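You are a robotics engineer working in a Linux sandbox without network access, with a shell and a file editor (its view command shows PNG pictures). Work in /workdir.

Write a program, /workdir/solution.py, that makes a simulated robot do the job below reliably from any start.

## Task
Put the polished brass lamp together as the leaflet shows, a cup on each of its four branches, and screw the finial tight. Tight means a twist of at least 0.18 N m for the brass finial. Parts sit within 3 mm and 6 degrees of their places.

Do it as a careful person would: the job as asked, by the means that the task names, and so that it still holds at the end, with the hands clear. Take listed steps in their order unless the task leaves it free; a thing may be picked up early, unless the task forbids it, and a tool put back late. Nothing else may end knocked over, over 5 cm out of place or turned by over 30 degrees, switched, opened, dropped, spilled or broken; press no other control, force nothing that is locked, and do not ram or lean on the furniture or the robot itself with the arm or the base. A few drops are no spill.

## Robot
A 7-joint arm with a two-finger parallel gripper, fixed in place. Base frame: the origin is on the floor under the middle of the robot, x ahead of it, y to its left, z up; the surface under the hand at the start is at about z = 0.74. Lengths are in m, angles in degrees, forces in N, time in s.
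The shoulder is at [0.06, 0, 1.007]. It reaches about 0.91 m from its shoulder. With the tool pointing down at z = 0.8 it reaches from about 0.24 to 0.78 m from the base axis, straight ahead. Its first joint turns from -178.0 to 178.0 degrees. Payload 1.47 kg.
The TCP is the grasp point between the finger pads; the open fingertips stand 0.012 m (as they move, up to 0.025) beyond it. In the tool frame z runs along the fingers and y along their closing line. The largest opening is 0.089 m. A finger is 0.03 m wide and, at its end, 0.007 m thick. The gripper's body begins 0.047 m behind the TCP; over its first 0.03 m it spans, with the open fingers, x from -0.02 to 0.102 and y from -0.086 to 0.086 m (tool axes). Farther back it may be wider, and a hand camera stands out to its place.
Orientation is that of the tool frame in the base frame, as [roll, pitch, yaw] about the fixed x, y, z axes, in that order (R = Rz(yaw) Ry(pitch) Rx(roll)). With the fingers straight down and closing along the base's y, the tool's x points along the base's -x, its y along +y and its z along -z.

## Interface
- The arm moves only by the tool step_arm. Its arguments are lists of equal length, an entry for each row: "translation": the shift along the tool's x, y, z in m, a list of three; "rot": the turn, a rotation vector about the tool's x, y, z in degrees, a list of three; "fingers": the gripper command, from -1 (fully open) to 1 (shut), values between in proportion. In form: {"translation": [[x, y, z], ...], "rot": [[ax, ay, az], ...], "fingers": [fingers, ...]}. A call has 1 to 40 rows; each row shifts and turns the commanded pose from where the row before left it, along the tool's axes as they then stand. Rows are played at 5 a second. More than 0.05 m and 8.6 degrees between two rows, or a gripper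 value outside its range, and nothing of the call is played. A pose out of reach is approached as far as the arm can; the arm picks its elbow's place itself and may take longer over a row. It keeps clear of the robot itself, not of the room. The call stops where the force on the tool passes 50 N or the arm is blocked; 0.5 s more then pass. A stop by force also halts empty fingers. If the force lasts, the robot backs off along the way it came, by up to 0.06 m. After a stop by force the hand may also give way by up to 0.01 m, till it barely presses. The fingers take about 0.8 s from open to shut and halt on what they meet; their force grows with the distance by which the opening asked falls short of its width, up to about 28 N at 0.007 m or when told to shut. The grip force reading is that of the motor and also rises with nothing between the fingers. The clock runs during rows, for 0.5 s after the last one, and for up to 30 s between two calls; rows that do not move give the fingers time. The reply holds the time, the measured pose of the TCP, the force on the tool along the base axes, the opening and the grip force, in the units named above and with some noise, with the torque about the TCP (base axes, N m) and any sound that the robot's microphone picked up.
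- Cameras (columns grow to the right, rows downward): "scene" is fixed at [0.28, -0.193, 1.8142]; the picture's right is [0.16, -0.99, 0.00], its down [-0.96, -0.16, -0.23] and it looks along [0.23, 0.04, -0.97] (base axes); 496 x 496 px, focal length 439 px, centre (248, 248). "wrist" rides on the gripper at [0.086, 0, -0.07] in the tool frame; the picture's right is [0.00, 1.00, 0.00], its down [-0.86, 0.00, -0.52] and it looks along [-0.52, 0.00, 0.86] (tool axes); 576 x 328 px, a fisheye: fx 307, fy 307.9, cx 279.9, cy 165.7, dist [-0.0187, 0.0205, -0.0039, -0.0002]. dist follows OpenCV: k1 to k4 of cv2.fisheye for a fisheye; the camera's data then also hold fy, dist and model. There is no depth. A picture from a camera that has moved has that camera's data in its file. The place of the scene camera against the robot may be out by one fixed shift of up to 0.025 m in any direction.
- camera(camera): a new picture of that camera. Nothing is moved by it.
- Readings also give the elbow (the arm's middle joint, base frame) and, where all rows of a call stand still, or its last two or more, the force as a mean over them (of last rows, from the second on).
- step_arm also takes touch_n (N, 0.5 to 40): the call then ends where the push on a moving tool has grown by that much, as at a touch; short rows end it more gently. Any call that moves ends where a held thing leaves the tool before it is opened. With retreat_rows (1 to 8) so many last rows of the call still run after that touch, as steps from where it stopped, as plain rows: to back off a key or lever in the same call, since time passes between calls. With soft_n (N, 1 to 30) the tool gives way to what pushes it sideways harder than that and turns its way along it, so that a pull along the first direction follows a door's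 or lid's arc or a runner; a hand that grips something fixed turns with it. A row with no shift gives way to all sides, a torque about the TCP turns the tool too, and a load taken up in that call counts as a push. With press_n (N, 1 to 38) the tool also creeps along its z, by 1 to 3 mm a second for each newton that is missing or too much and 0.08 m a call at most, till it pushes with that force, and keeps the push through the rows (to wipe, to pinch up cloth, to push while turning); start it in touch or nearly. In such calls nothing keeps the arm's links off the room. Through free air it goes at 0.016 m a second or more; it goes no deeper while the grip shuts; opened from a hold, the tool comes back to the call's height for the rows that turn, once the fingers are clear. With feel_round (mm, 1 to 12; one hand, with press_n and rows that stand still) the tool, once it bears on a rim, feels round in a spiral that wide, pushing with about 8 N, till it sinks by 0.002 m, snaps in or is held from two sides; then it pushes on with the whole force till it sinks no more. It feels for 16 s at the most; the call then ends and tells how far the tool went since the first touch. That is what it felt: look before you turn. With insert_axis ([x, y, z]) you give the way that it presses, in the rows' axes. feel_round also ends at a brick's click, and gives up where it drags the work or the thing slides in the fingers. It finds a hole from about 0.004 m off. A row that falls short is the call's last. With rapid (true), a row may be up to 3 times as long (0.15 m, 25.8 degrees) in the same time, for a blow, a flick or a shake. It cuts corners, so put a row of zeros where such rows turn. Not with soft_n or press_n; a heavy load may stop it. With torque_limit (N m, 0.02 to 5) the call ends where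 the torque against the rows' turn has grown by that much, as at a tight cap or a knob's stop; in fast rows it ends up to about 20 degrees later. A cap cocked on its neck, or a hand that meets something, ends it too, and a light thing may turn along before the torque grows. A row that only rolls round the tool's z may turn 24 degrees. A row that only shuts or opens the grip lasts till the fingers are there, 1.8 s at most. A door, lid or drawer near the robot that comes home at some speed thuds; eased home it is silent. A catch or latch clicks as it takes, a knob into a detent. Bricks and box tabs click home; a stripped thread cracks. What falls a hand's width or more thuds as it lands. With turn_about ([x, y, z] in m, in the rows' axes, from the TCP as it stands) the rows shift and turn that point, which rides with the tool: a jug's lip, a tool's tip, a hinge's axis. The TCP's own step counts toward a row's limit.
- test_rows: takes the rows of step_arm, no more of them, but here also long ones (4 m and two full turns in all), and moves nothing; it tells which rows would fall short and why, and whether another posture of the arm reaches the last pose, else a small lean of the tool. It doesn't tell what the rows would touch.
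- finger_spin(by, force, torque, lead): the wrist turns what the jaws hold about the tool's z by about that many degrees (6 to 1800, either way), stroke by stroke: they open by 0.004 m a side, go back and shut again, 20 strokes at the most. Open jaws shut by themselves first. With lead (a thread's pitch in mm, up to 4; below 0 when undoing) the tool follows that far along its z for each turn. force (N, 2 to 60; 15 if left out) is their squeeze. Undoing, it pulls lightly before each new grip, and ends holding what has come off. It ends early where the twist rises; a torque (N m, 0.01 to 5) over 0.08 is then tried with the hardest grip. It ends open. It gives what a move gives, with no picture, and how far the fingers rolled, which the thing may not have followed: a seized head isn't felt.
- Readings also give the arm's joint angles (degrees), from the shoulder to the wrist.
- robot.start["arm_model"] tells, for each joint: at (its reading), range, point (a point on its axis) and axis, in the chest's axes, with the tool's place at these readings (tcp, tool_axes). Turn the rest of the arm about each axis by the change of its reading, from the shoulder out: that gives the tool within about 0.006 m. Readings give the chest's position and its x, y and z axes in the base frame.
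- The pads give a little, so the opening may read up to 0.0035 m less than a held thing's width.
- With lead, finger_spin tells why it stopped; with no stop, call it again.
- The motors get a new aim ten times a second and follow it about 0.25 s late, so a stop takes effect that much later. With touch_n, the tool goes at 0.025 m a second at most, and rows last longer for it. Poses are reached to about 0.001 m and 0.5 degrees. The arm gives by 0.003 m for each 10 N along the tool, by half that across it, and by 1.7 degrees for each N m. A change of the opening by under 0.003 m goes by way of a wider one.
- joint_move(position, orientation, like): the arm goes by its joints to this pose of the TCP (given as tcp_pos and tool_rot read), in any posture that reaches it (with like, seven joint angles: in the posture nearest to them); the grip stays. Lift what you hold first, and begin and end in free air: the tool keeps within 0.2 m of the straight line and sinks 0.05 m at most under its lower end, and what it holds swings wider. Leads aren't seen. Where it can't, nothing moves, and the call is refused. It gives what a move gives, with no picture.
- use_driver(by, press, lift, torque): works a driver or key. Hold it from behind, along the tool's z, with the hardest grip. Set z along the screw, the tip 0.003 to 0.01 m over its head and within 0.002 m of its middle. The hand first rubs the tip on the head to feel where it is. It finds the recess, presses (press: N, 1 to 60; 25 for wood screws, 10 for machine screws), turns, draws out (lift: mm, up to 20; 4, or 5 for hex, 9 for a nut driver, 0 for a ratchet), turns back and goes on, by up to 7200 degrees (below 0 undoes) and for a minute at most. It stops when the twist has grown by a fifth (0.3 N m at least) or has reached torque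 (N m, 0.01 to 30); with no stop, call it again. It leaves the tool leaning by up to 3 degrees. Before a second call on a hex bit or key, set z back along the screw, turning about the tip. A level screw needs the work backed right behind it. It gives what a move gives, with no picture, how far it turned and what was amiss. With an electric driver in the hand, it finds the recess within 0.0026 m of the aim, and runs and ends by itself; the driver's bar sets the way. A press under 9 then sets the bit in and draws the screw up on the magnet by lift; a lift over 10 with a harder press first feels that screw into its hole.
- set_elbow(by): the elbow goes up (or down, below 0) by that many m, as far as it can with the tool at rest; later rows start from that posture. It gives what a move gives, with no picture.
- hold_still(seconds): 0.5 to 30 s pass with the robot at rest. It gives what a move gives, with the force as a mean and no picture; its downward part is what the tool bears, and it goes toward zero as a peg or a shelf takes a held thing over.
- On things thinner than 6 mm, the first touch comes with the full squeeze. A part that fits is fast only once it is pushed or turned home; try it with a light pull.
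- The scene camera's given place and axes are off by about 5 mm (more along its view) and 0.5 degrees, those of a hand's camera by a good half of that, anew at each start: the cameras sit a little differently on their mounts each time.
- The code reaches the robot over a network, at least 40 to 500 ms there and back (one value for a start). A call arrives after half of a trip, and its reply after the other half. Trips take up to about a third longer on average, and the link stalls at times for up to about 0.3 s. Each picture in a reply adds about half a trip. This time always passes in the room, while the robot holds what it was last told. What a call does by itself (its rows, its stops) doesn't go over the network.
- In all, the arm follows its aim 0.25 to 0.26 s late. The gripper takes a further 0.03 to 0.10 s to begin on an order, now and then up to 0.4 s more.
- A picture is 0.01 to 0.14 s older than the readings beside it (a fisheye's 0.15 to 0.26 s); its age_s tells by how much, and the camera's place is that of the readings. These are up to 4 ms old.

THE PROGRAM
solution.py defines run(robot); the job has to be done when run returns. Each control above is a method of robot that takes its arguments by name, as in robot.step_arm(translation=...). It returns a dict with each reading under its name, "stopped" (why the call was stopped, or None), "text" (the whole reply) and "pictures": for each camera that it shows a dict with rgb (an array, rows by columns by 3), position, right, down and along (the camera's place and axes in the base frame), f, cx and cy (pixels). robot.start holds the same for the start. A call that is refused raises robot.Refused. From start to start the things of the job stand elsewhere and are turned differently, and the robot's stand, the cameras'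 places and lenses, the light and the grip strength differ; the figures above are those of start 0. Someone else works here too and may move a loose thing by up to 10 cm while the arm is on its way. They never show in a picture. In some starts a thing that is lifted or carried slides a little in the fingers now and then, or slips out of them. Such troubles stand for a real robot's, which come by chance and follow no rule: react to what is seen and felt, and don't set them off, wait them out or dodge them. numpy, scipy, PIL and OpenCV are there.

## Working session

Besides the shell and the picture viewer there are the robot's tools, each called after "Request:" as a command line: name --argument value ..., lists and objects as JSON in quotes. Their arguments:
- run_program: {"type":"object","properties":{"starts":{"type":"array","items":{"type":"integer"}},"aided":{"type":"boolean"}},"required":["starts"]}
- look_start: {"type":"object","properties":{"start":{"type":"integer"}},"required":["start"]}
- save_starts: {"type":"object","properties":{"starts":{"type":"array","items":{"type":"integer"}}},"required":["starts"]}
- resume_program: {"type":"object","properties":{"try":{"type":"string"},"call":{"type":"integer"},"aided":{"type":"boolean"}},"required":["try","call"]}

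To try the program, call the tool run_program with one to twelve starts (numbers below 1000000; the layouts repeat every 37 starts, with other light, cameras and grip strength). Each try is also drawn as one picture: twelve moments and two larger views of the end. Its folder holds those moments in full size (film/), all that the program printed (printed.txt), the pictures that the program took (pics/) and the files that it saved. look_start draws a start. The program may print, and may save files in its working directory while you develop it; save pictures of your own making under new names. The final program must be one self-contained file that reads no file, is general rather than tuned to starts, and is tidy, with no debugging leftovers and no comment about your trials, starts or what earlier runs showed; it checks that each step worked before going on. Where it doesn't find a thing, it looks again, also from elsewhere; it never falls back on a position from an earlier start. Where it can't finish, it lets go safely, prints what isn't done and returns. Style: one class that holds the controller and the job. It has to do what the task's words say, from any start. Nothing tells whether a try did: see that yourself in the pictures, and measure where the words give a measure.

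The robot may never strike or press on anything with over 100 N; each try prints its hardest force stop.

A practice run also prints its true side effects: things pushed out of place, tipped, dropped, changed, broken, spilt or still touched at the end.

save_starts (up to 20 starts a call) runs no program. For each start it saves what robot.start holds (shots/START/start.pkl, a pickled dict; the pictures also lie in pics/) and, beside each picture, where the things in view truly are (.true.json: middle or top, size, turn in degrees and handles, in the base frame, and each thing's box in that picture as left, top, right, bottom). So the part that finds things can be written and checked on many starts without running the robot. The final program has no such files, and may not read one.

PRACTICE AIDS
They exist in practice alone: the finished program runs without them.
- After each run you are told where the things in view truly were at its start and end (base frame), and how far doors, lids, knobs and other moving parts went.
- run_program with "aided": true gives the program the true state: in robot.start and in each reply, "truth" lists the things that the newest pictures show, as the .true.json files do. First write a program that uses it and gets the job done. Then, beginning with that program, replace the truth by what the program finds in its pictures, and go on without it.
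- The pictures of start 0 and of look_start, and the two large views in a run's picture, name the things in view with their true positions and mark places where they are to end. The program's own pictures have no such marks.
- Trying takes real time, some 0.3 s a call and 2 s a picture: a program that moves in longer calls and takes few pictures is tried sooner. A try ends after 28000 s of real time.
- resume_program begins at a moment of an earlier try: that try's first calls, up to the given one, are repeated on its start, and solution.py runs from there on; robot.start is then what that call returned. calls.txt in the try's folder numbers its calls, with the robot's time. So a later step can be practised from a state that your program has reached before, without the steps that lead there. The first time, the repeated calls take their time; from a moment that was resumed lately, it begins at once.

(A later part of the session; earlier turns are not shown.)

```bash
cd /workdir; cat w/src/f_arm.py w/src/g_plan.py
```

```text
# ---------------------------------------------------------------- the hand and the arm

OPEN = 0.0886
SHOULDER = np.array([0.06, 0, 1.007])
EASY_RANGE = np.array([[-160, -105, -90, 36, -120, -60, -160], [160, 110, 90, 200, 120, 160, 160]])


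def fingertip(width):
    """How far the fingertips stand beyond the TCP at an opening."""
    return 0.012 + 0.055 * (np.sqrt(1 - (0.6448 - (OPEN - width) / 0.11) ** 2) - 0.7643)


def finger_mesh(width):
    y, z = width / 2 / MM, fingertip(width) / MM
    finger = loft([[(-15.5, y, h), (15.5, y, h), (15.5, y + thick, h), (-15.5, y + thick, h)]
                   for h, thick in [(z - 65, 24), (z - 42, 13), (z - 22, 11), (z - 18, 7), (z - 1, 6.5)]])
    return joined([finger, placed(finger, turn(Z, 180))])


def hand_boxes(width, opened):
    """Boxes (low and high corner; y stands for both sides) that hold the hand while it goes between two openings."""
    y, wide, z = width / 2 / MM, opened / 2 / MM, fingertip(width) / MM
    return MM * np.array([[(-15.5, y + 1.5, z - 20), (15.5, wide + 7, z)],
                          [(-16, y + 1.5, z - 42), (16, wide + 13, z - 20)],
                          [(-20, y, -47), (20, wide + 28, z - 42)],
                          [(-25, -99, -120), (25, max(wide + 47, 57), -42)],
                          [(-45, -99, -155), (45, 62, -62)],
                          [(-63, -99, -125), (0, 45, -75)],
                          [(20, -99, -135), (108, 28, -56)]])


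def hand_corners(boxes):
    return np.array([c for low, high in boxes for c in itertools.product((low[0], high[0]), (-high[1], high[1]), (low[2], high[2]))])


def hand_gap(tool, boxes, points):
    """Distance from the hand to the nearest of some points."""
    x, y, z = tool[:3, :3].T @ points.T - (tool[:3, 3] @ tool[:3, :3])[:, None]
    y = abs(y)
    near = (x > -0.075) & (x < 0.12) & (y < 0.105) & (z > -0.165) & (z < 0.04)
    low, high = boxes.transpose(1, 2, 0)[..., None]
    squares = sum((np.clip(c[near], a, b) - c[near]) ** 2 for c, a, b in zip((x, y, z), low, high))
    return np.sqrt(squares.min(initial=1))


def arm_gap(bones, tree):
    """Distance from the forearm and the wrist, given by the points that join them, to the table and to a point tree."""
    points = np.linspace(bones[:, :-1], bones[:, 1:], 8).reshape(-1, 3)
    return min(points[:, 2].min() - TABLE, tree.query(points, distance_upper_bound=0.105)[0].min()) - 0.062


def make_arm(start):
    """The arm's kinematics in the base frame."""
    model, chest = start['arm_model'], pose(np.transpose(start['chest axes']), start['chest position'])
    return Record(at=np.array(model['at']), limits=np.transpose(model['range']), points=apply(chest, model['point']),
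                  axes=unit(model['axis'] @ chest[:3, :3].T), tool=chest @ pose(np.transpose(model['tool_axes']), model['tcp']))


def forward(arm, q):
    """Joint axes, points on them, and the tool's axes and place, for rows of joint angles."""
    R, p, axes, points = np.tile(np.eye(3), (len(q), 1, 1)), np.zeros((len(q), 3)), [], []
    for k in range(7):
        axes.append(R @ arm.axes[k])
        points.append(R @ arm.points[k] + p)
        by = Rotation.from_rotvec(axes[k] * np.radians(q[:, k:k + 1] - arm.at[k])).as_matrix()
        R, p = by @ R, points[k] + dot(by, (p - points[k])[:, None])
    return np.stack(axes, 1), np.stack(points, 1), R @ arm.tool[:3, :3], R @ arm.tool[:3, 3] + p


def postures(arm, tools):
    """Elbow-up postures for tool poses: their strain (infinite if out of reach), joint angles and outer bones."""
    tools = np.array(tools)
    q = np.array([[c[0], 20, 0, 100, 0, 60, -c[5]] for c in map(polar, tools)])
    give = np.array([1, 1, 0.02, 1, 1, 1, 1])
    for _ in range(24):
        axes, points, R, p = forward(arm, q)
        twist = Rotation.from_matrix(tools[:, :3, :3] @ R.transpose(0, 2, 1)).as_rotvec()
        error = np.c_[tools[:, :3, 3] - p, 0.2 * twist]
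        if norm(error).max() < MM:
            break
        J = np.concatenate([np.cross(axes, p[:, None] - points), 0.2 * axes], 2)
        pull = np.linalg.solve(J.transpose(0, 2, 1) @ (J * give[:, None]) + 1e-4 * np.eye(6), error[..., None])
        step = np.degrees(give * (J @ pull)[..., 0])
        q = np.clip(q + step / np.maximum(abs(step).max(1, keepdims=True) / 25, 1), *arm.limits)
    spare = np.minimum(q - EASY_RANGE[0], EASY_RANGE[1] - q).min(1)
    strain = (np.clip(30 - spare, 0, None) / 30) ** 2 + 0.5 * np.exp(-(q[:, 5] / 20) ** 2)
    back = tools[:, :3, 3, None] - tools[:, :3, 2, None] * [0.247, 0.15]
    return (np.where((norm(error) < MM) & (spare > 0), strain, np.inf), q,
            np.concatenate([points[:, [3, 5]], back.transpose(0, 2, 1)], 1))


def polar(T):
    """A tool pose as azimuth, radius and height about the shoulder, two tilts, and the spin about its own axis."""
    p = T[:3, 3] - SHOULDER
    R = turn(Z, -heading(p))[:3, :3] @ T[:3, :3]
    tilt = unit(np.array([R[1, 2], -R[0, 2], 0])) * (180 - lean(R))
    return np.array([heading(p), norm(p[:2]), p[2], *tilt[:2], heading(turn(-tilt)[:3, :3] @ R[:, 0])])


def from_polar(azimuth, radius, height, roll, pitch, spin):
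    return (shift(SHOULDER) @ turn(Z, azimuth) @ shift([radius, 0, height])
            @ turn([roll, pitch, 0]) @ turn(Z, spin) @ turn(X, 180))


def within_reach(T):
    """The pose itself, or the first one toward the robot that leaves the elbow bent."""
    for _ in range(40):
        wrist = T[:3, 3] - 0.247 * T[:3, 2] - SHOULDER
        along = wrist @ T[:3, 2]
        if np.hypot(along, norm(wrist - along * T[:3, 2]) - 0.076) < 0.632:
            break
        T = shift(-0.01 * unit(wrist * [1, 1, 0])) @ T
    return T


def straight(A, B, step=0.04, angle=7.0):
    """Poses from A (left out) to B along a line."""
    distance, between = apart(A, B)
    count = int(max(distance / step, between / angle)) + 1
    rotation = rotation_vector(inverse(A) @ B)
    return [shift(t * (B - A)[:3, 3]) @ A @ turn(rotation, t) for t in np.arange(1, count + 1) / count]


def swing(A, B):
    """Poses from A (left out) to B round the robot; the wrist never spins through its far side."""
    a, b = polar(A), polar(B)
    count = int(max(abs(b - a) / (4, 0.03, 0.03, 5, 5, 7))) + 1
    return [within_reach(from_polar(*a + t * (b - a))) for t in np.arange(1, count) / count] + [B]


# ---------------------------------------------------------------- planning

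SLIDING_PITCHES = (-42, -49)
YAWS = [turn(Z, a) for a in range(0, 360, 15)]


def make_hold(kind, grip, in_tool):
    """A part in the fingers: its pose in the tool frame, and the room that the hand takes up."""
    boxes = hand_boxes(grip.width, grip.opened)
    return Record(kind=kind, grip=grip, pose=in_tool, boxes=boxes, corners=hand_corners(boxes))


def pitch(hold):
    """How far the hand leans over the upright part; the camera is on top where it is positive."""
    return np.degrees(np.arctan2(hold.pose[0, 2], -hold.pose[2, 2]))


def pitched(hold, angle):
    """The hold after the hand has pivoted about the pads' contact to a pitch."""
    return make_hold(hold.kind, hold.grip, turn(Y, pitch(hold) - angle, apply(hold.pose, hold.grip.contact)) @ hold.pose)


def tool_at(hold, goal, above):
    """The tool pose that has the held part a height above its goal."""
    up = goal.base.pose[:3, 2] if goal.travel else Z
    return shift(up * above) @ goal.base.pose @ goal.offset @ inverse(hold.pose)


def pivot_height(hold, goal):
    """The lowest height over its seat at which the rod, sticking through a part, is still short of the palm."""
    return goal.travel - hold.grip.contact[2] - apply(hold.pose, hold.grip.contact)[2] - 0.047 + 15 * MM


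def rise(tool, points, level):
    """Poses from a tool pose (left out) upward until points that ride with the tool are all above a level."""
    by = max(level - apply(tool, points)[:, 2].min(), 0)
    return [within_reach(T) for T in straight(tool, shift(Z * by) @ tool, 0.03)]


def laden(hold):
    return np.r_[hold.corners, apply(hold.pose, hold.kind.shell)]


def way_out(tool, hold):
    """Poses that draw the open fingers off a part and above whatever stands on the table."""
    back = tool @ shift(-Z * 0.04)
    return straight(tool, back, 0.02) + rise(back, hold.corners, LOW_THINGS)


def low_route(world, tool, hold, end):
    """Poses that carry a load just over the low things toward an end, as far as there is room to rise again,
    and whether they get there."""
    load, tall = laden(hold), cKDTree(world.points[world.points[:, 2] > LOW_THINGS, :2])

    def low(T):
        return shift(Z * (CARRYING_LEVEL - apply(T, load)[:, 2].min())) @ T

    def roomy(T):
        tools = [T] + rise(T, load, world.level)
        strain, _, bones = postures(world.arm, tools)
        gap = tall.query(np.r_[apply(T, load), apply(tools[-1], load)][:, :2], distance_upper_bound=0.05)[0].min()
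        return strain.max() < 1 and min(gap, arm_gap(bones, world.tree)) > 0.035

    whole = [low(T) for T in [tool] + swing(low(tool), low(end))]
    route = list(itertools.takewhile(roomy, whole))
    return route, len(route) == len(whole)


def has_room(world, tool, hold):
    return apply(tool, hold.corners)[:, 2].min() > TABLE + world.room / 2 and hand_gap(tool, hold.boxes, world.points) > world.room


def route_cost(world, tools, hold, loaded=False):
    """Cost of passing through tool poses; infinite where they are out of reach or too near anything."""
    gap = 1
    for tool in tools:
        gap = min(gap, hand_gap(tool, hold.boxes, world.points))
        if loaded:
            gap = min(gap, world.tree.query(apply(tool @ hold.pose, hold.kind.shell[::3]), distance_upper_bound=0.02)[0].min() - 2 * MM)
        if gap < world.room or apply(tool, hold.corners)[:, 2].min() < TABLE + world.room / 2:
            return np.inf
    strain, _, bones = postures(world.arm, tools)
    if arm_gap(bones, world.tree) < 5 * MM:
        return np.inf
    return strain.max() + 1.5 * max(1 - gap / 0.008, 0) ** 2 + 2 * max(1 - gap / 0.003, 0)


def grasp_options(part):
    """Cost, grip and tool poses (the firmest first) for each direction from which a part may be taken, deep or shallow."""
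    axis = part.pose[:3, 2]
    for grip in part.kind.grips:
        if not part.kind.round:
            lines = [part.pose[:3, :3] @ grip.closing]
        elif abs(axis[2]) > 0.8:
            lines = [unit(np.cross(axis, turn(Z, a)[:3, 0])) for a in range(0, 180, 15)]
        else:
            lines = [unit(np.cross(axis, Z))]
        for y in (sign * line for line in lines for sign in (1, -1) if abs(line[2]) < 0.5):
            z, tilts = unit(y[2] * y - Z), (0, 10, -10, 20, -20, 28, -28, 35, -35, 42, -42, 50, 58)
            depths, sides = [(1, 0.75), (0.55, 0.4)], (0, 8, -8, 12, -12)[:5 if grip.cost else 3]
            if grip.approach is not None:
                z = part.pose[:3, :3] @ grip.approach
                z, tilts, depths, sides = -np.sign(z[2]) * z, [0] * int(abs(z[2]) > 0.85), [(1, 0.85, 0.7)], [0]
            square = pose(np.transpose([np.cross(y, z), y, z]), apply(part.pose, grip.contact))
            blind = not part.kind.round and square[:3, 0] @ part.pose[:3, 0] < -0.7
            for tilt, shares in itertools.product(tilts, depths):
                tools = [((side / 15) ** 2 + 1.5 * (1 - share), square @ turn(Y, tilt)
                          @ shift([(side if tilt >= 0 else -side) * MM, 0, max(share * grip.depth, 2.5 * MM) - fingertip(grip.width)]))
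                         for share in shares for side in sides]
                yield grip.cost + abs(tilt) / 100 + (tilt / 50) ** 2 + 0.7 * blind, grip, tools


def grasps(world, part):
    """The grasps that fit between a part's neighbours and are within reach, the best first."""
    near = world.points[norm(world.points - part.pose[:3, 3]) < 0.3]
    own, found = apply(part.pose, part.kind.points[::2]), []
    for cost, grip, tools in grasp_options(part):
        hold = make_hold(part.kind, grip, None)
        for extra, tool in tools:
            if (apply(tool, hold.corners)[:, 2].min() > TABLE + 0.9 * MM and hand_gap(tool, hold.boxes, own) > 0.3 * MM
                    and (gap := hand_gap(tool, hold.boxes, near)) > world.room):
                hold.pose = inverse(tool) @ part.pose
                if part.kind.plain:
                    hold.pose = hold.pose @ turn(Z, heading(hold.pose[1]) - 90)
                found.append(Record(tool=tool, hold=hold, cost=cost + extra + max(1 - gap / 0.008, 0) + abs(polar(tool)[5]) / 500))
                break
    for grasp, strain in zip(found, postures(world.arm, [g.tool for g in found])[0] if found else []):
        grasp.cost += strain + sum(2 for T in world.failed if np.less(apart(T, grasp.tool), (0.03, 25)).all())
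    return sorted((g for g in found if g.cost < np.inf), key=lambda g: g.cost)


def plan_placing(world, hold, goals):
    """The best way to bring a held part to one of some goals and get the hand clear again, or None."""
    options = [Record(goal=goal, pitch=angle, last=pitched(hold, angle) if angle else hold, cost=goal.cost + 0.4 * bool(angle))
               for goal in goals for angle in (None, *goal.pitches) if not (goal.travel and hold.grip.cost)]
    options = [o for o in options if has_room(world, tool_at(o.last, o.goal, 0), hold)]
    if not options:
        return None
    seats = [tool_at(o.last, o.goal, 0) for o in options]
    for option, seat, strain in zip(options, seats, postures(world.arm, seats)[0]):
        option.cost += abs(polar(seat)[5]) / 500 + ((180 - lean(seat)) / 90) ** 2
        option.least = option.cost + strain
    best = None
    for option in sorted(options, key=lambda o: o.least)[:12]:
        if option.least > (best.cost - 0.1 if best else 1e9):
            break
        goal, last = option.goal, option.last
        standoff, seat = tool_at(hold, goal, goal.travel + goal.standoff), tool_at(last, goal, 0)
        option.way_in = rise(standoff, laden(hold), world.level)[::-1] + [standoff]
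        level = max(pivot_height(hold, goal), 0) if option.pitch else 0
        turning = [tool_at(pitched(hold, a), goal, level) for a in np.linspace(pitch(hold), pitch(last), 5)]
        out = way_out(seat, hold)
        down = straight(standoff, turning[0], 0.02) + turning + straight(turning[-1], seat, 0.03)
        option.cost += max(route_cost(world, option.way_in, hold, True),
                           route_cost(world, down + out + rise(out[-1], hold.corners, world.level), hold))
        if option.cost < (best.cost if best else np.inf):
            best = option
    return best


def plan_transfer(world, part, goals):
    """The best grasp of a part from which it can be brought to one of some goals, or None."""
    best, placings = None, {}
    for grasp in grasps(world, part):
        if best and grasp.cost > best.cost - 0.5:
            break
        hold = grasp.hold
        key = tuple(np.round(hold.pose[:3, 2 * part.kind.round:] * ([20] * (3 - 2 * part.kind.round) + [400])).flat)
        if key not in placings:
            placings[key] = plan_placing(world, hold, goals)
        if placings[key] is None or best and grasp.cost + placings[key].cost > best.cost:
            continue
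        out, grasp.placing = way_out(grasp.tool, hold), placings[key]
        grasp.way_in = rise(out[-1], hold.corners, world.level)[::-1] + out[-1:]
        lift = rise(grasp.tool, laden(hold), world.level)
        grasp.cost += grasp.placing.cost + 0.5 * max(route_cost(world, out + grasp.way_in, hold),
                                                     route_cost(world, lift[1:], hold, True))
        if grasp.cost < (best.cost if best else np.inf):
            best = grasp
    return best


def make_goal(base, offset, travel=0.0, standoff=0.03, pitches=(), cost=0):
    """A pose for a part, given relative to a base part; it is reached by a travel straight down."""
    return Record(base=base, offset=offset, travel=travel, standoff=standoff, pitches=pitches, cost=cost)


def lamp_goals(lamp, name):
    """The places on the lamp, as it stands, where a part of this name may go."""
    taken = [part.goal for part in lamp if part.name == name]
    if name == 'branch':
        ring = next(part for part in lamp if part.name == 'branch ring')
        sockets = [turn(Z, a) @ shift([SOCKET, 0, 0.02]) for a in range(0, 360, 90)]
        load = sum(goal.offset[:3, 0] for goal in taken)
        return [make_goal(ring, socket, PEG, 0.045, cost=1.5 * (norm(load + socket[:3, 0]) > 1.2))
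                for socket in sockets if not any(np.allclose(socket, goal.offset) for goal in taken)]
    if name == 'cup':
        return [make_goal(part, shift(CUP_SEAT) @ yaw, PIN, 0.04) for part in lamp
                if part.name == 'branch' and not any(g.base is part for g in taken) for yaw in YAWS]
    seat = FOOT_TOP + sum(KINDS[n].height for n in STEPS[:STEPS.index(name)] if n != 'branch')
    radial = heading(lamp[0].pose[:3, 3] - SHOULDER)
    return [make_goal(lamp[0], shift(Z * seat) @ yaw, ROD_TOP - seat, 0.02, () if name == 'finial' else SLIDING_PITCHES,
                      cost=(name == 'branch ring') * (((heading(yaw[:, 0]) - radial) % 90 - 45) / 45) ** 2) for yaw in YAWS]


def in_place(part):
    """The pose that a part has when it sits on its base: a round one at its present turn, a branch drooping a little."""
    aim = part.goal.base.pose @ part.goal.offset
    return aim @ (turn(Z, heading((inverse(aim) @ part.pose)[:, 0])) if part.kind.round else turn(Y, 3))


def spinning_pose(arm, finial):
    """The most upright tool pose within reach that has the finial between the pads."""
    grip = finial.kind.grips[0]
    middle = apply(finial.pose, grip.contact)
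    upright = shift(middle + Z * (fingertip(grip.width) - grip.depth)) @ turn(Z, heading(middle - SHOULDER)) @ turn(X, 180)
    tools = [turn(upright[:3, 1], angle, middle) @ upright for angle in np.arange(0, 12, 1.5)]
    return tools[np.isfinite(postures(arm, tools)[0]).argmax()]


def lamp_to_come(lamp, name):
    """The lamp as it will stand once the parts of a name are on it, with its crown at two turns."""
    parts = list(lamp)
    for step in STEPS[len(lamp) - 1:STEPS.index(name) + STEPS.count(name)]:
        goal = lamp_goals(parts, step)[0]
        parts.append(make_part(step, goal.base.pose @ goal.offset, goal))
    return parts + [make_part(part.name, turn(Z, 45, lamp[0].pose[:3, 3]) @ part.pose)
                    for part in parts[len(lamp):] if part.name in ('branch', 'cup')]


def table_goals(world, outline, kind, rest):
    """Free places within an outline on the table where a part may be left to come to a rest.
    A lying one had best point outward; a round one may lie either side up, or be left to tip back."""
    ways = [(rest, 0)]
    if kind.plain and 10 < lean(rest) < 170:
        ways += [(shift(Z * 4 * MM) @ turn(Y, 14) @ rest, 1)] * bool(lean(rest) < 70)
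        ways += [(T @ turn(Z, 180), extra) for T, extra in ways]
    spots = level_grid(np.arange(0, 0.7, 0.02), np.arange(-0.6, 0.7, 0.02), TABLE).reshape(-1, 3)
    spots = spots[(spots[:, :2] @ outline[:, :2].T + outline[:, 2] < -0.02).all(1)]
    room = cKDTree(world.points[:, :2]).query(spots[:, :2])[0]
    cost = np.clip(0.13 - room, 0, 1) * 20 + (norm((spots - SHOULDER)[:, :2]) - 0.43) ** 2 * 60
    goals = []
    for _ in range(3):
        spot = spots[cost.argmin()]
        for yaw, (way, extra) in itertools.product(YAWS[::2], ways):
            T = shift(spot) @ yaw @ way
            goals.append(make_goal(Record(pose=T), pose(), cost=cost.min() + extra + norm(T[:2, 2]) - T[:2, 2] @ unit(spot[:2])))
        cost[norm(spots - spot) < 0.08] = np.inf
    return goals


def make_world(arm, things, fixtures, failed=()):
    """What the hand must keep clear of and by how much, the level above all of it, and grasps that have not worked."""
    points = np.concatenate([apply(t.pose, t.kind.shell) for t in things] + fixtures)
    return Record(arm=arm, points=points, tree=cKDTree(points), room=1.5 * MM, level=points[:, 2].max() + 0.02, failed=failed)
```

```bash
cd /workdir; cat w/src/h_job.py
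```

```text
# ---------------------------------------------------------------- the job

SPANS = (60, 60, 85, 72, 95, 66)


class LampJob:
    """The robot's controller and the job. A step that did not work raises RuntimeError."""

    def __init__(self, robot):
        self.robot = robot
        self.arm = make_arm(robot.start)
        self.fingers = -1.0
        self.grey = None
        self.mount = np.zeros(7)
        self.lamp, self.loose, self.fixtures, self.failed = [], [], [], []
        self.outline = None
        self.held = None
        self.tight = False
        self.moves = Counter()
        self.read(robot.start)

    # ------------------------------------------------------------ moving

    def read(self, reply):
        self.tool = pose(Rotation.from_euler('xyz', reply['tool_rot'], degrees=True).as_matrix(), reply['tcp_pos'])
        self.width, self.force = reply['grip_width'], np.array(reply['contact_force'])
        self.joints, self.elbow = reply['joint angles'], reply['elbow']
        return reply

    def play(self, steps, **options):
        """Play rows given as poses relative to the tool. Tells why they were stopped."""
        reply = self.read(self.robot.step_arm(
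            translation=[s[:3, 3].tolist() for s in steps], rot=[rotation_vector(s).tolist() for s in steps],
            fingers=[self.fingers] * len(steps), **options))
        if self.held and not self.holding():
            raise RuntimeError(f'the {self.held.name} has slipped out of the fingers')
        return reply['stopped'] or ''

    def move(self, poses, **options):
        """Take the tool through poses. False if a touch (touch_n) ended the move early."""
        end = poses[-1]
        while poses:
            path = [self.tool]
            for T in poses:
                path += straight(path[-1], T, 0.048, 8.4)
            played, poses = path[:41], path[41:]
            stop = self.play([inverse(a) @ b for a, b in zip(played, played[1:])], **options)
            if 'as much as was asked' in stop:
                return False
            if 'left the tool' in stop:
                poses = path[1 + np.argmin([np.dot(apart(self.tool, T), (200, 1)) for T in played[:-1]]):]
            elif stop:
                raise RuntimeError(stop)
        if np.greater(apart(self.tool, end), (0.02, 5)).any():
            raise RuntimeError('the arm fell short of its aim')
        return True

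    def trim(self, aim):
        """Take out what is left of the arm's error at a pose."""
        for _ in range(3):
            if np.less(apart(self.tool, aim), (0.35 * MM, 0.35)).all():
                break
            self.move([aim])

    def grip(self, width):
        self.fingers = float(np.clip(1 - 2 * width / OPEN, -1, 1))
        self.play([pose()])

    def holding(self):
        return self.held is not None and self.width > 0.5 * self.held.hold.grip.width

    def world(self, skip=None, lamp=None):
        return make_world(self.arm, without((lamp or self.lamp) + self.loose, [skip]), self.fixtures, self.failed)

    def climb(self):
        """Rise to the level at which the hand and its load are above everything."""
        points = laden(self.held.hold) if self.held else hand_corners(hand_boxes(0, self.width))
        self.move(rise(self.tool, points, self.world().level))
        sag = postures(self.arm, [self.tool])[2][0, 0, 2] - self.elbow[2]
        if sag > 0.025:
            self.read(self.robot.set_elbow(by=sag))

    def travel(self, way_in):
        self.climb()
        if abs(self.joints[2]) > 90:
            self.home()
        self.move(swing(self.tool, way_in[0]) + way_in[1:])

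    def home(self):
        """Rise high over the table and take up the plain elbow-up posture there."""
        self.move(straight(self.tool, within_reach(shift(Z * max(1.13 - self.tool[2, 3], 0)) @ self.tool)))
        azimuth = float(np.clip(polar(self.tool)[0], -52, 78))
        home = from_polar(azimuth, 0.46, 0.123, 0, 0, 0)
        try:
            self.read(self.robot.joint_move(position=home[:3, 3].tolist(), orientation=[180, 0, azimuth],
                                            like=postures(self.arm, [home])[1][0].tolist()))
        except self.robot.Refused:
            self.move(swing(self.tool, home))

    # ------------------------------------------------------------ seeing

    def picture(self):
        time.sleep(0.3)
        return self.robot.camera(camera='wrist')['pictures']['wrist'], placed(finger_mesh(self.width), self.tool)

    def view(self, picture, fingers):
        view = make_view(picture, self.grey, fingers)
        set_mount(view, self.mount)
        return view

    def look(self):
        return self.view(*self.picture())

    def tour(self, stations):
        """Views from a row of poses high over the table."""
        self.fingers, shots = -1.0, []
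        for station in stations:
            self.move(swing(self.tool, within_reach(station)))
            shots.append(self.picture())
        if self.grey is None:
            self.grey = table_colour([picture for picture, _ in shots])
        return [self.view(*shot) for shot in shots]

    def table_views(self, middle, span):
        """Views of a sector of the table: of its near part on the way out and of its far part on the way back."""
        azimuths = np.linspace(max(middle - span, -95), min(middle + span, 115), span // 12 + 1)
        azimuths = azimuths[::-1] if polar(self.tool)[0] > middle else azimuths
        return self.tour([from_polar(a, 0.46, 0.083, 0, 0, 0) for a in azimuths]
                         + [from_polar(a, 0.52, 0.07, 0, -38, 0) for a in azimuths[::-1]])

    def lamp_views(self):
        """Views from all round the top of the lamp."""
        azimuth, radius = polar(self.lamp[0].pose)[:2]
        height = self.world().level + 0.02 - SHOULDER[2]
        spins = sorted((-135, -45, 45, 135), reverse=bool(polar(self.tool)[5] > 0))
        return self.tour([from_polar(azimuth, radius, height, 0, 0, spin) for spin in spins])

    def bodies(self, skip):
        """Faces of the lamp's parts and of the held one, which may hide others."""
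        parts = without(self.lamp + ([self.held] if self.held else []), skip)
        return [apply(part.pose, part.kind.mesh.faces) for part in parts]

    def track(self, parts, views, slack, reaches=(9, 5, 3, 2)):
        """Refit some parts of the lamp as one body. Tells how well and with how much edge the views bear them out."""
        mesh, others = assembly(parts), self.bodies(parts)
        T = fit(mesh, pose(), views, slack, reaches, others, pivot=parts[0].pose[:3, 3])
        for part in parts:
            part.pose = T @ part.pose
        return agreement(mesh, T, views, others)

    def crown(self):
        """The ring, which may turn on the rod, and what it carries."""
        return [part for part in self.lamp if part.name in ('branch ring', 'branch', 'cup')]

    def find_crown(self, views):
        """Find the crown at whatever turn it stands; an uneven load may tip it a little."""
        if crown := self.crown():
            for part in crown:
                part.pose = in_place(part)
            mesh, others, centre = assembly(crown), self.bodies(crown), crown[0].pose[:3, 3]
            widest = 45 if len(crown) == 1 else 180
            angle = max(range(-widest, widest, 3),
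                        key=lambda a: agreement(mesh, turn(Z, a, centre), views, others)[0] - abs(a) / 20000)
            for part in crown:
                part.pose = turn(Z, angle, centre) @ part.pose
            tip = 1.5 if 1 < len(crown) < 5 else 0.01
            self.track(crown, views, (0.7, 0.7, tip / 3, tip, tip, 3), (8, 5, 3, 2))

    def find_lamp(self, views):
        """Refit the lamp where it was or where a wide disc of brass is seen, whichever fits best."""
        results, poses = [], [part.pose for part in self.lamp]
        for place in [poses[0][:3, 3]] * bool(self.mount.any()) + list(large_discs(views)):
            for part, T in zip(self.lamp, poses):
                part.pose = shift(place - poses[0][:3, 3]) @ T
            close = best_views(views, place + 0.05 * Z)
            quality = self.track(self.lamp, close, (10, 10, 0.01, 0.01, 0.01, 0.01), (12, 8, 5, 3, 2))[0]
            results.append((quality, [part.pose for part in self.lamp]))
        quality, poses = max(results, key=lambda r: r[0])
        for part, T in zip(self.lamp, poses):
            part.pose = T
        if quality < 0.2:
            raise RuntimeError('the lamp is not to be seen')

    def calibrate(self, views):
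        """Find how the camera sits on its mount, from views of the bare foot and its rod."""
        for reach in (12, 8, 5, 3, 2, 2):
            self.mount = calibrate(self.mount, [(self.lamp[0], views)], reach)
        for view in views:
            set_mount(view, self.mount)

    def survey(self, span):
        """Find the lamp, the rack, the leaflet and every loose part, within an angle to either side of the lamp."""
        if not self.mount.any():
            self.lamp = [make_part('foot', shift(Z * TABLE))]
            self.find_lamp(self.table_views(10, span - 25))
        views = self.table_views(polar(self.lamp[0].pose)[0], span)
        leaflet = find_leaflet(views)
        for view in views:
            cover(view, leaflet, 4)
        self.fixtures = [cloud(leaflet, 0.012), cloud(ROBOT_BASE, 0.02)]
        self.find_lamp(views)
        if not self.mount.any():
            self.calibrate(views + self.lamp_views())
        elif len(self.lamp) > 1:
            self.inspect()
        self.fixtures.append(cloud(find_rack(views), 4 * MM))
        for view in views:
            cover(view, assembly(self.lamp), 3)
        wanted = self.missing()
        self.loose = name_parts(list(find_parts(views, sorted(set(wanted)))), wanted)
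        if self.outline is None and len(self.loose) > 3:
            self.outline = ConvexHull([part.pose[:2, 3] for part in self.loose]).equations

    def sight(self, part, reaches):
        """Refit a loose part in a new picture."""
        view, others = self.look(), self.bodies([part])
        part.pose = settle(part.kind, part.pose, [view], others, reaches)
        if agreement(part.kind.mesh, part.pose, [view], others)[0] < 0.2:
            raise RuntimeError(f'the {part.name} is not where it was seen')

    def find_in_hand(self, view, doubt=False):
        """Refit the held part. False if the view does not bear it out."""
        part = self.held
        part.pose, quality = refit_held(part.hold, self.tool, view, self.bodies([part]), doubt)
        part.hold.pose = inverse(self.tool) @ part.pose
        return quality > 0.15

    def sight_work(self, goal, doubt=False):
        """Refit the held part and the place on the lamp that it is to go to, in one picture."""
        view = self.look()
        held = self.find_in_hand(view, doubt)
        quality, length = self.track(self.lamp, [view], (3, 3, 0.01, 0.01, 0.01, 0.01))
        if quality < 0.1 and length > 300:
            raise RuntimeError('the lamp is not where it was seen')
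        if goal.base is not self.lamp[0]:
            self.track(self.crown(), [view], (0.5, 0.5, 0.01, 0.2, 0.2, 1.5))
        if goal.base.name == 'branch':
            self.track([goal.base], [view], (0.3, 0.3, 0.3, 0.5, 0.7, 1.5), (4, 3, 2))
        return held

    def seated(self, part, views):
        """Refit a part of the lamp, and note whether the views show it and whether it is askew. True if it sits well."""
        aim, fits = in_place(part), []
        for height in (0, THREAD) if part.name in ('branch', 'finial') else (0,):
            part.pose = shift(Z * height) @ aim
            fits.append((self.track([part], views, (0.7, 0.7, 3, 2, 2, 3 if 'branch' in part.name else 0.05))[0], part.pose))
        quality, part.pose = max(fits, key=lambda f: f[0])
        part.seen = quality > 0.24
        part.askew = np.greater(apart(aim, part.pose), (3 * MM, 8 if 'branch' in part.name else 6)).any()
        if part.name not in OUTER_PARTS or not part.seen:
            part.pose = in_place(part)
        return part.seen and not part.askew

    def inspect(self):
        """Look the lamp over and strike off the parts that are not there. True if all are."""
        self.climb()
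        views, count = self.lamp_views(), len(self.lamp)
        self.track(self.lamp, views, (3, 3, 0.01, 0.01, 0.01, 0.01))
        self.find_crown(views)
        for part in self.lamp[1:]:
            if part.name in OUTER_PARTS or not part.seen:
                self.seated(part, views)
        self.lamp[1:] = [part for part in self.lamp[1:] if part.seen and part.goal.base.seen]
        return len(self.lamp) == count

    def confirm(self):
        if not self.inspect():
            raise RuntimeError('a part is not seen in its place on the lamp')

    # ------------------------------------------------------------ handling

    def pick(self, part, grasp):
        """Take a part by a planned grasp and lift it. False if a close look calls for a new plan."""
        hold = grasp.hold
        part.pose = grasp.tool @ hold.pose
        self.fingers = float(1 - 2 * hold.grip.opened / OPEN)
        self.failed.append(grasp.tool)
        self.travel(grasp.way_in)
        self.sight(part, (12, 8, 5, 3, 2))
        aim = part.pose @ inverse(hold.pose)
        if np.greater(apart(aim, grasp.tool), (0.008, 12)).any():
            self.failed.pop()
            return False
        if not self.move(way_out(aim, hold)[-2::-1] + [aim @ shift(-Z * 4 * MM)], touch_n=5):
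            raise RuntimeError(f'the hand met something on its way to the {part.name}')
        self.sight(part, (6, 4, 3, 2))
        aim = part.pose @ inverse(hold.pose)
        self.trim(aim @ shift(-Z * 2 * MM))
        self.move([aim], touch_n=5)
        self.grip(0)
        in_tool = inverse(self.tool) @ part.pose
        hold.pose = shift(-Y * apply(in_tool, hold.grip.contact)) @ in_tool
        if not 0.85 * hold.grip.width - 2 * MM < self.width < hold.grip.width + 4.5 * MM:
            raise RuntimeError(f'the fingers did not close on the {part.name}')
        self.held, self.loose, self.lamp = part, without(self.loose, [part]), without(self.lamp, [part])
        part.hold, part.goal, part.origin, part.seen, part.askew = hold, None, part.pose, False, False
        self.tight &= part.name != 'finial'
        free = shift(Z * 0.024) @ self.tool
        self.move(straight(self.tool, free, 0.01) + rise(free, laden(hold), CARRYING_LEVEL))
        if not self.find_in_hand(self.look()):
            raise RuntimeError(f'the {part.name} is not in the fingers as planned')
        self.failed.pop()
        return True

    def height_over(self, goal):
        """How far the held part is above its goal."""
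        return self.tool[2, 3] - tool_at(self.held.hold, goal, 0)[2, 3]

    def engage(self, goal, doubt):
        """Start the held part on the rod, or push it home on a pin or in a socket, feeling for the way where needed."""
        part, hover = self.held, goal.travel + 4 * MM
        if not self.sight_work(goal, doubt):
            raise RuntimeError(f'the {part.name} is not in the fingers as it was')
        self.move([tool_at(part.hold, goal, goal.travel + 0.02)])
        if free := self.move(straight(self.tool, tool_at(part.hold, goal, hover), 5 * MM), touch_n=3):
            self.sight_work(goal)
            self.trim(tool_at(part.hold, goal, hover))
            free = self.move(straight(self.tool, shift(-Z * 11 * MM) @ self.tool, 3 * MM), touch_n=3)
        start, on_rod = self.tool[:2, 3], goal.base is self.lamp[0]
        good, enough = (goal.travel - 4 * MM,) * 2 if on_rod else (3 * MM, goal.travel - 7 * MM)
        if free and not on_rod:
            self.lower(goal, -0.01)
        if self.height_over(goal) > good:
            self.play([pose()] * 3, press_n=4, feel_round=3, insert_axis=(-self.tool[2, :3]).tolist())
            if not on_rod and good < self.height_over(goal) < goal.travel - 3 * MM:
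                self.lower(goal, -0.01)
        return -9 * MM < self.height_over(goal) < enough and norm(self.tool[:2, 3] - start) < 5.5 * MM

    def lower(self, goal, height, touch=4):
        """Slide the held part down to a height over its goal, giving way to side forces, or until it bears."""
        line, stalls, weight = self.tool[:2, 3], 0, self.held.kind.weight
        while (above := self.height_over(goal)) > height + 0.7 * MM and stalls < 2:
            side = self.force[:2]
            if norm(side) > 1.5:
                line = self.tool[:2, 3] + np.clip(side * 0.2 * MM, -MM, MM)
            near = above < 0.012
            aim = tool_at(self.held.hold, goal, max(height, above - 6 * MM) if near else max(height, above - 0.03, 0.008))
            aim[:2, 3] = line
            free = self.move(straight(self.tool, aim, 2.5 * MM if near else 0.01), touch_n=touch + weight)
            bears = not free or self.force[2] > touch
            if bears and self.height_over(goal) < 3 * MM or self.force[2] > touch + 6:
                break
            stalls += self.height_over(goal) > above - MM

    def pivot(self, goal, last):
        """Swing the hand about the pads to a pitch while the rod holds the part upright, so that the rod passes the palm."""
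        hold = self.held.hold
        level = max(pivot_height(hold, goal), 0)
        self.lower(goal, level, 12)
        if (short := level - self.height_over(goal)) > 3 * MM:
            self.move([shift(Z * short) @ self.tool])
        contact, axis = apply(self.tool @ hold.pose, hold.grip.contact), self.tool[:3, 1]
        angle = last - pitch(hold)
        beyond = angle + np.sign(angle) * (0.5 + np.degrees(1.8 * MM / hold.kind.height))
        angles = [*np.linspace(0, beyond, int(abs(beyond) / 4) + 2)[1:], angle]
        self.move([turn(axis, a, contact) @ self.tool for a in angles])
        self.held.hold = pitched(hold, last)

    def tighten(self, finial):
        """Screw the finial down from above until it takes the twist."""
        aim = spinning_pose(self.arm, finial)
        self.fingers = 1 - 2 * 0.06 / OPEN
        self.travel([within_reach(shift(Z * height) @ aim) for height in (0.07, 0.05, 0.03, 0.015)])
        view = self.look()
        self.track(self.lamp, [view], (3, 3, 0.01, 0.01, 0.01, 0.01))
        if agreement(finial.kind.mesh, finial.pose, [view], self.bodies([finial]))[0] < 0.15:
            raise RuntimeError('the finial is not where it was seen')
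        aim = spinning_pose(self.arm, finial)
        if not self.move(straight(self.tool, aim, 0.01), touch_n=5):
            raise RuntimeError('the hand met something on its way to the finial')
        self.trim(aim)
        for _ in range(5):
            reply = self.read(self.robot.finger_spin(by=1800, force=20, torque=0.3, lead=1.25))
            self.tight = 'rose to the torque' in (reply['stopped'] or '')
            if self.tight:
                break
        self.grip(0.06)
        self.confirm()

    def let_go(self):
        """Open the fingers and draw the hand back."""
        part, self.held = self.held, None
        part.pose = self.tool @ part.hold.pose
        self.grip(part.hold.grip.opened)
        self.move(straight(self.tool, self.tool @ shift(-Z * 0.04), 0.02))
        return part

    def set_on_table(self, goal):
        part = self.held
        self.find_in_hand(self.look())
        self.trim(tool_at(part.hold, goal, 0.016))
        self.lower(goal, -0.012, 2)
        self.loose.append(self.let_go())
        part.pose = rested(part.kind, part.pose)

    def set_on_lamp(self, goal, last_pitch):
        part = self.held
        part.goal = goal
        for doubt in (False, False, True):
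            if self.engage(goal, doubt):
                break
            self.move(straight(self.tool, shift(Z * (goal.travel + goal.standoff - self.height_over(goal))) @ self.tool, 0.01))
        else:
            raise RuntimeError(f'the {part.name} does not go on')
        try:
            if last_pitch:
                self.pivot(goal, last_pitch)
            if goal.base is self.lamp[0]:
                self.lower(goal, -7 * MM)
        finally:
            self.lamp.append(self.let_go())
            part.pose = in_place(part)
        part.seen = part.name not in ('branch', 'finial') and self.seated(part, [self.look()])
        if not part.seen:
            self.confirm()

    def place(self, placing):
        """Bring the held part to the goal of a planned placing and leave it there."""
        route, arrives = low_route(self.world(), self.tool, self.held.hold, placing.way_in[-1])
        if route:
            self.move(route + placing.way_in[-1:] * arrives)
        if not arrives:
            self.travel(placing.way_in)
        if placing.goal.travel:
            self.set_on_lamp(placing.goal, placing.pitch)
        else:
            self.set_on_table(placing.goal)

    def put_down(self):
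        """Leave the held part on the table: upright if the hand allows it, at worst where it was taken."""
        part, world = self.held, self.world()
        part.goal = None
        for rest in part.kind.rests:
            if placing := plan_placing(world, part.hold, table_goals(world, self.outline, part.kind, rest)):
                return self.place(placing)
        goal = make_goal(Record(pose=part.origin), pose())
        self.place(Record(goal=goal, way_in=rise(tool_at(part.hold, goal, 0.03), laden(part.hold), world.level)[::-1]))

    # ------------------------------------------------------------ the steps

    def missing(self):
        names = list(STEPS)
        for part in self.lamp[1:]:
            names.remove(part.name)
        return names

    def transfer(self, part, goals):
        """Set about bringing a part to one of some goals. False if there is no way to."""
        world = self.world(skip=part)
        grasp = plan_transfer(world, part, goals)
        if grasp and self.pick(part, grasp):
            world.room = 0.3 * MM
            if not (placing := plan_placing(world, part.hold, goals)):
                raise RuntimeError(f'the {part.name} cannot be set down as it is held')
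            self.place(placing)
        return grasp is not None

    def relocate(self, part):
        """Move a part to a free spot within easy reach; a round one is set more upright if the hand allows it."""
        if self.moves[part.name] > 2 * STEPS.count(part.name):
            return False
        world, now = self.world(part, lamp_to_come(self.lamp, 'cup')), nearest_rest(part.kind, part.pose)
        rests = [rest for rest in part.kind.rests if rest is now or part.kind.round and lean(rest) < lean(now)]
        moved = any(self.transfer(part, table_goals(world, self.outline, part.kind, rest)) for rest in rests)
        self.moves[part.name] += moved
        return moved

    def free_socket(self, part):
        """Move a branch on the lamp that keeps the hand from mounting another one. False if none is in the way."""
        mounted = [other for other in self.lamp if other.name == part.name == 'branch']
        bare = without(self.lamp, mounted)
        grasp = mounted and plan_transfer(self.world(part, bare), part, lamp_goals(bare, 'branch'))
        if not grasp:
            return False

        def clear(T):
            return norm(apply(T, CUP_SEAT) - apply(grasp.placing.way_in[-1], -0.03 * Z)) > 0.15

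        sockets = [goal for goal in lamp_goals(self.lamp, 'branch') if clear(goal.base.pose @ goal.offset)]
        return any(self.transfer(other, sockets) or self.relocate(other) for other in mounted if not clear(other.pose))

    def make_way(self):
        """Move the parts that the growing lamp would put out of reach."""
        for part in [part for part in self.loose if part.name in STEPS[STEPS.index('branch'):]]:
            world = self.world(part, lamp_to_come(self.lamp, part.name))
            if not plan_transfer(world, part, [make_goal(Record(pose=part.pose), pose())]):
                self.relocate(part)

    def put_on(self, part):
        return self.transfer(part, lamp_goals(self.lamp, part.name))

    def mount_part(self, name):
        """Put a part of this name on the lamp, or else move it or a neighbour so that this can be done."""
        parts = sorted((part for part in self.loose if part.name == name), key=lambda part: -norm(part.pose[:2, 3]))
        if not parts:
            return self.search_lamp(name)
        lying = [part for part in parts if lean(part.pose) > 45]
        gaps = [(min(apart(other.pose, part.pose)[0] for part in parts), other) for other in without(self.loose, parts)]
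        ways = ([(way, part) for part in lying for way in (self.put_on, self.free_socket, self.relocate)]
                + [(way, part) for way in (self.put_on, self.relocate, self.free_socket) for part in without(parts, lying)]
                + [(self.relocate, other) for gap, other in sorted(gaps, key=lambda g: g[0]) if gap < 0.17 and other.name])
        if not any(way(part) for way, part in ways):
            raise RuntimeError(f'there is no way to take the {name}')

    def search_lamp(self, name):
        """Look whether a part that is not on the table is on the lamp after all."""
        count, goals = len(self.lamp), lamp_goals(self.lamp, name)[::len(YAWS) if KINDS[name].round else 1]
        self.lamp += [make_part(name, goal.base.pose @ goal.offset, goal) for goal in goals]
        self.inspect()
        if len(self.lamp) <= count:
            raise RuntimeError(f'no {name} is to be seen')

    def unfinished(self):
        """The parts on the lamp that have yet to be set straight or screwed down."""
        return [part for part in self.lamp if part.name in OUTER_PARTS and part.askew or part.name == 'finial' and not self.tight]

    def finish(self, part):
        """Screw the finial tight, or take a branch or a cup off and put it on afresh."""
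        part.retries += 1
        if part.name == 'finial':
            self.tighten(part)
        elif load := [other for other in self.lamp[1:] if other.goal.base is part]:
            self.relocate(load[0])
        elif not self.transfer(part, lamp_goals(without(self.lamp, [part]), part.name)):
            self.relocate(part)

    def clear_hand(self):
        """Get the hand empty and above everything."""
        if self.holding():
            self.climb()
            self.put_down()
        elif self.held:
            part, self.held = self.held, None
            if part.goal:
                part.pose = part.goal.base.pose @ part.goal.offset
                self.lamp.append(part)
        if self.lamp and self.tool[2, 3] < 1.04:
            if self.fingers > 0.99:
                self.grip(self.width + 0.012)
            self.move(straight(self.tool, self.tool @ shift(-Z * 0.03), 0.02))
            self.climb()
        self.home()

    def run(self):
        troubles, known = 0, False
        for _ in range(80):
            try:
                if not known:
                    self.clear_hand()
                    if troubles >= len(SPANS):
                        break
                    self.survey(SPANS[troubles])
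                    if len(self.crown()) < 2:
                        self.make_way()
                    known = True
                elif parts := [part for part in self.unfinished() if part.retries < 3]:
                    self.finish(parts[0])
                elif missing := self.missing():
                    self.mount_part(missing[0])
                    troubles *= len(self.missing()) == len(missing)
                elif (known := self.inspect()) and all(part.retries >= 3 for part in self.unfinished()):
                    break
            except (RuntimeError, self.robot.Refused) as trouble:
                print('Trouble:', trouble)
                troubles, known = troubles + 1, False
        left = [f'{name} not on the lamp' for name in self.missing()] + [f'{part.name} not fast' for part in self.unfinished()]
        print('Not done: ' + ', '.join(left) if left else 'The lamp is assembled.')


def run(robot):
    LampJob(robot).run()
```

```bash
cd /workdir; cat w/debug.py w/drops.py w/dr.py w/ev.sh; ls; ls runs 2>/dev/null | tail -30
```

```text
# ---- development hooks
import os, pickle
np.set_printoptions(precision=4, suppress=True, linewidth=200)
LOG = []
def _t(job): return f'{job.t:6.1f}'
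def _pp(T): return f'{(T[:3,3]*1e3).round(1)} ln{lean(T):.1f} hd{heading(T[:,0]):.0f}'
_read = LampJob.read
def read(self, reply):
    self.t = reply['t']; self.last = reply
    if 'rolled' in reply['text'] or 'twist' in reply['text']: print('      spin', reply['t'], reply['stopped'], reply['tcp_pos'], reply['text'][-160:].replace(chr(10),' '))
    if reply.get('heard'): print('      heard', reply['heard'], reply['t'])
    return _read(self, reply)
LampJob.read = read
_play = LampJob.play
def play(self, steps, **o):
    s = _play(self, steps, **o)
    if o or s or norm(self.force[:2]) > 2.5: print('     ', _t(self), 'play', len(steps), ' '.join(f'{k}={v:.1f}' for k, v in o.items() if k != 'insert_axis'), (self.tool[:3, 3] * 1e3).round(1), 'F', self.force, 'T', self.last['wrist_torque'], 'w', self.width, s[11:48])
    return s
LampJob.play = play
_picture = LampJob.picture
def picture(self):
    time.sleep(0.3)
    r = self.robot.camera(camera='wrist'); self.truth = r.get('truth'); self.npic = getattr(self, 'npic', -1) + 1
    self.note = dict(n=self.npic, t=self.t, tool=self.tool, width=self.width, pic=r['pictures']['wrist'], truth=self.truth, marks=[]); LOG.append(self.note)
    return r['pictures']['wrist'], placed(finger_mesh(self.width), self.tool)
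LampJob.picture = picture
def _truth(self, part):
    if not getattr(self, 'truth', None): return ''
    c = apply(part.pose, part.kind.middle); t = min(self.truth, key=lambda t: norm(t['centre'] - c) + (part.name.split()[-1] not in t['name']))
    return f"| true {t['name']} d{((c - t['centre']) * 1e3).round(1)} tilt {t['tilt']}"
_agreement = agreement
def agreement(*a, **k):
    global LASTQ
    LASTQ = _agreement(*a, **k); ALLQ.append(int(100 * LASTQ[0])); return LASTQ
ALLQ = []
def hook(name, say):
    f = getattr(LampJob, name)
    def g(self, *a, **k):
        del ALLQ[:]; before = [p.pose for p in self.lamp]; r = 'EXC'; c0 = time.process_time()
        try:
            r = f(self, *a, **k); return r
        finally:
            try:
                if hasattr(self, 'note'): self.note['marks'].append((name, [(p.name, p.pose) for p in self.lamp + self.loose + ([self.held] if self.held else [])]))
                print('  ', _t(self), f'#{getattr(self, "npic", -1)}', name, say(self, r, *a), 'EXC' if isinstance(r, str) else '')
            except Exception as e: print('hook', name, repr(e))
    setattr(LampJob, name, g)
hook('sight', lambda s, r, p, *a: f'{p.name} {_pp(p.pose)} q{ALLQ} {_truth(s, p)}')
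hook('find_in_hand', lambda s, r, *a: f'{(apply(s.held.hold.pose, s.held.hold.grip.contact)*1e3).round(1)} pitch {pitch(s.held.hold):.1f} roll {np.degrees(s.held.hold.pose[1,2]):.1f} w{s.width} q{ALLQ[0]}>{max(ALLQ)} {_truth(s, s.held)}')
_track = LampJob.track
hook('track', lambda s, r, parts, *a: f'{parts[0].name}+{len(parts)-1} {_pp(parts[0].pose)} q{r[0]:.2f} len{r[1]:.0f} {_truth(s, parts[0])}')
hook('seated', lambda s, r, p, *a: f'{p.name} {r} q{ALLQ} off {((p.pose-in_place(p))[:3,3]*1e3).round(1)} {apart(p.pose,in_place(p))[1]:.1f} {_truth(s, p)}')
hook('tighten', lambda s, r, *a: f'{s.tight} {a[0].askew}')
hook('calibrate', lambda s, r, *a: f'{s.mount[:3]*1e3} {np.degrees(s.mount[3:6])} {s.mount[6]:.4f} foot {_pp(s.lamp[0].pose)}')
hook('find_crown', lambda s, r, *a: f'q{ALLQ[::3]}' if len(ALLQ) < 40 else '')
hook('survey', lambda s, r, *a: '; '.join(f"{p.name} {apply(p.pose,p.kind.middle)[0]*1e3:.0f},{apply(p.pose,p.kind.middle)[1]*1e3:.0f} {lean(p.pose):.0f} q{getattr(p,'quality',0)*100:.0f}" for p in s.loose))
hook('engage', lambda s, r, g, *a: f'{r} depth {(g.travel - s.height_over(g))*1e3:.1f}')
hook('lower', lambda s, r, g, *a: f'above {s.height_over(g)*1e3:.1f} F {s.force}')
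hook('pivot', lambda s, r, *a: f'w {s.width} F {s.force}')
_climb = LampJob.climb
def climb(self):
    _climb(self); sag = postures(self.arm, [self.tool])[2][0, 0, 2] - self.elbow[2]
    if sag > 0.015: print('      sag', round(sag, 3), np.round(self.last['joint angles']))
LampJob.climb = climb
_pick = LampJob.pick
def pick(self, part, grasp):
    print('==', _t(self), 'PICK', part.name, _pp(part.pose), f'grip {grasp.hold.grip.width*1e3:.0f} pitch {pitch(grasp.hold):.0f} cost {grasp.cost:.2f}', polar(grasp.tool).round(2))
    return _pick(self, part, grasp)
LampJob.pick = pick
_place = LampJob.place
def place(self, pl):
    print('  ', _t(self), 'PLACE', 'lamp' if pl.goal.travel else 'table', _pp(pl.goal.base.pose @ pl.goal.offset), getattr(pl, 'pitch', ''), f'cost {getattr(pl, "cost", -1):.2f}', polar(pl.way_in[-1]).round(2))
    return _place(self, pl)
LampJob.place = place
def run(robot):
    job = LampJob(robot)
    try: job.run()
    finally:
        pickle.dump(dict(log=LOG, mount=job.mount, grey=job.grey), open('log.pkl', 'wb'))
        print('time', job.t, 'cpu', round(time.process_time()), '\n' + ' ' * 3200 + '.')
# ---- practice only: open the fingers at a random moment of some carries
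RNG = None
_pick2 = LampJob.pick
def pick(self, part, grasp):
    global RNG
    RNG = RNG or np.random.default_rng(int(abs(self.lamp[0].pose[0, 3]) * 1e7))
    self.drops = getattr(self, 'drops', Counter()); self.due = None
    if self.drops[part.name] < STEPS.count(part.name) and RNG.random() < 0.5: self.due = int(RNG.integers(4, 26))
    return _pick2(self, part, grasp)
LampJob.pick = pick
for _n in ('set_on_lamp', 'set_on_table'):
    def _g(self, *a, _f=getattr(LampJob, _n)):
        self.due = None; return _f(self, *a)
    setattr(LampJob, _n, _g)
_play2 = LampJob.play
def play(self, steps, **o):
    if self.held and getattr(self, 'due', None) is not None and not o:
        if self.due < len(steps):
            k, self.due = self.due, None; self.drops[self.held.name] += 1; op = 1 - 2 * (self.width + 0.008) / OPEN
            steps = steps[:k + 1] + [pose()] * 2
            self.read(self.robot.step_arm(translation=[s[:3, 3].tolist() for s in steps], rot=[rotation_vector(s).tolist() for s in steps], fingers=[1.0] * k + [max(op, -1)] * 3))
            print('DROP', self.held.name, (self.tool[:3, 3] * 1e3).round()); self.due = None
            steps = [pose()]
        else: self.due -= len(steps)
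    return _play2(self, steps, **o)
LampJob.play = play
SPANS = SPANS[:4]
import sys,re,glob
for r in sorted(glob.glob(f'runs/{sys.argv[1]}*')):
    print('==',r); L=[re.sub(' +',' ',l.strip()) for l in open(r+'/printed.txt')]; last=''
    for i,l in enumerate(L):
        if l.startswith('DROP'): last=l
        if l.startswith('Trouble'):
            if 'slipped' in l:
                nm=l.split('the ')[1].split(' has')[0]; s=next((x for x in L[i:] if ' survey ' in x),''); b=next((x for x in L[i::-1] if ' survey ' in x),'')
                old=[x.split(' q')[0].strip() for x in b.split('survey')[-1].split(';')]
                def same(x):
                    m=re.match(r'(.*) (-?\d+),(-?\d+) (\d+)',x)
                    return any((k:=re.match(r'(.*) (-?\d+),(-?\d+) (\d+)',o)) and k[1]==m[1] and abs(int(k[2])-int(m[2]))+abs(int(k[3])-int(m[3]))<8 for o in old)
                print('  ',last or 'SLIP '+nm,'->',s.split(' ')[1] if s else '',[x.strip() for x in s.split('survey')[-1].split(';') if x.strip() and not same(x.strip())][:4]); last=''
            else: print('     ',l[9:110])
        if 'assembled' in l: print('   OK')
#!/bin/bash
# ev.sh RUN  : main events
grep "Trouble\|Not done\|assembled\|seated.*False\|heard\|PLACE table\|feel_round\|tighten\|sag\|$2zzzz" runs/$1/printed.txt | sed 's/  */ /g' | cut -c1-${3:-150}
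pics
runs
shots
solution.py
start0
w
018_start3
018_start31
019_start1
019_start10
019_start13
019_start2
019_start3
019_start33
020_start37
020_start41
020_start43
020_start44
020_start45
020_start46
020_start47
020_start48
020_start49
020_start51
020_start54
020_start60
021_start52
021_start53
021_start55
021_start58
021_start59
021_start61
021_start62
021_start63
021_start65
021_start67
```

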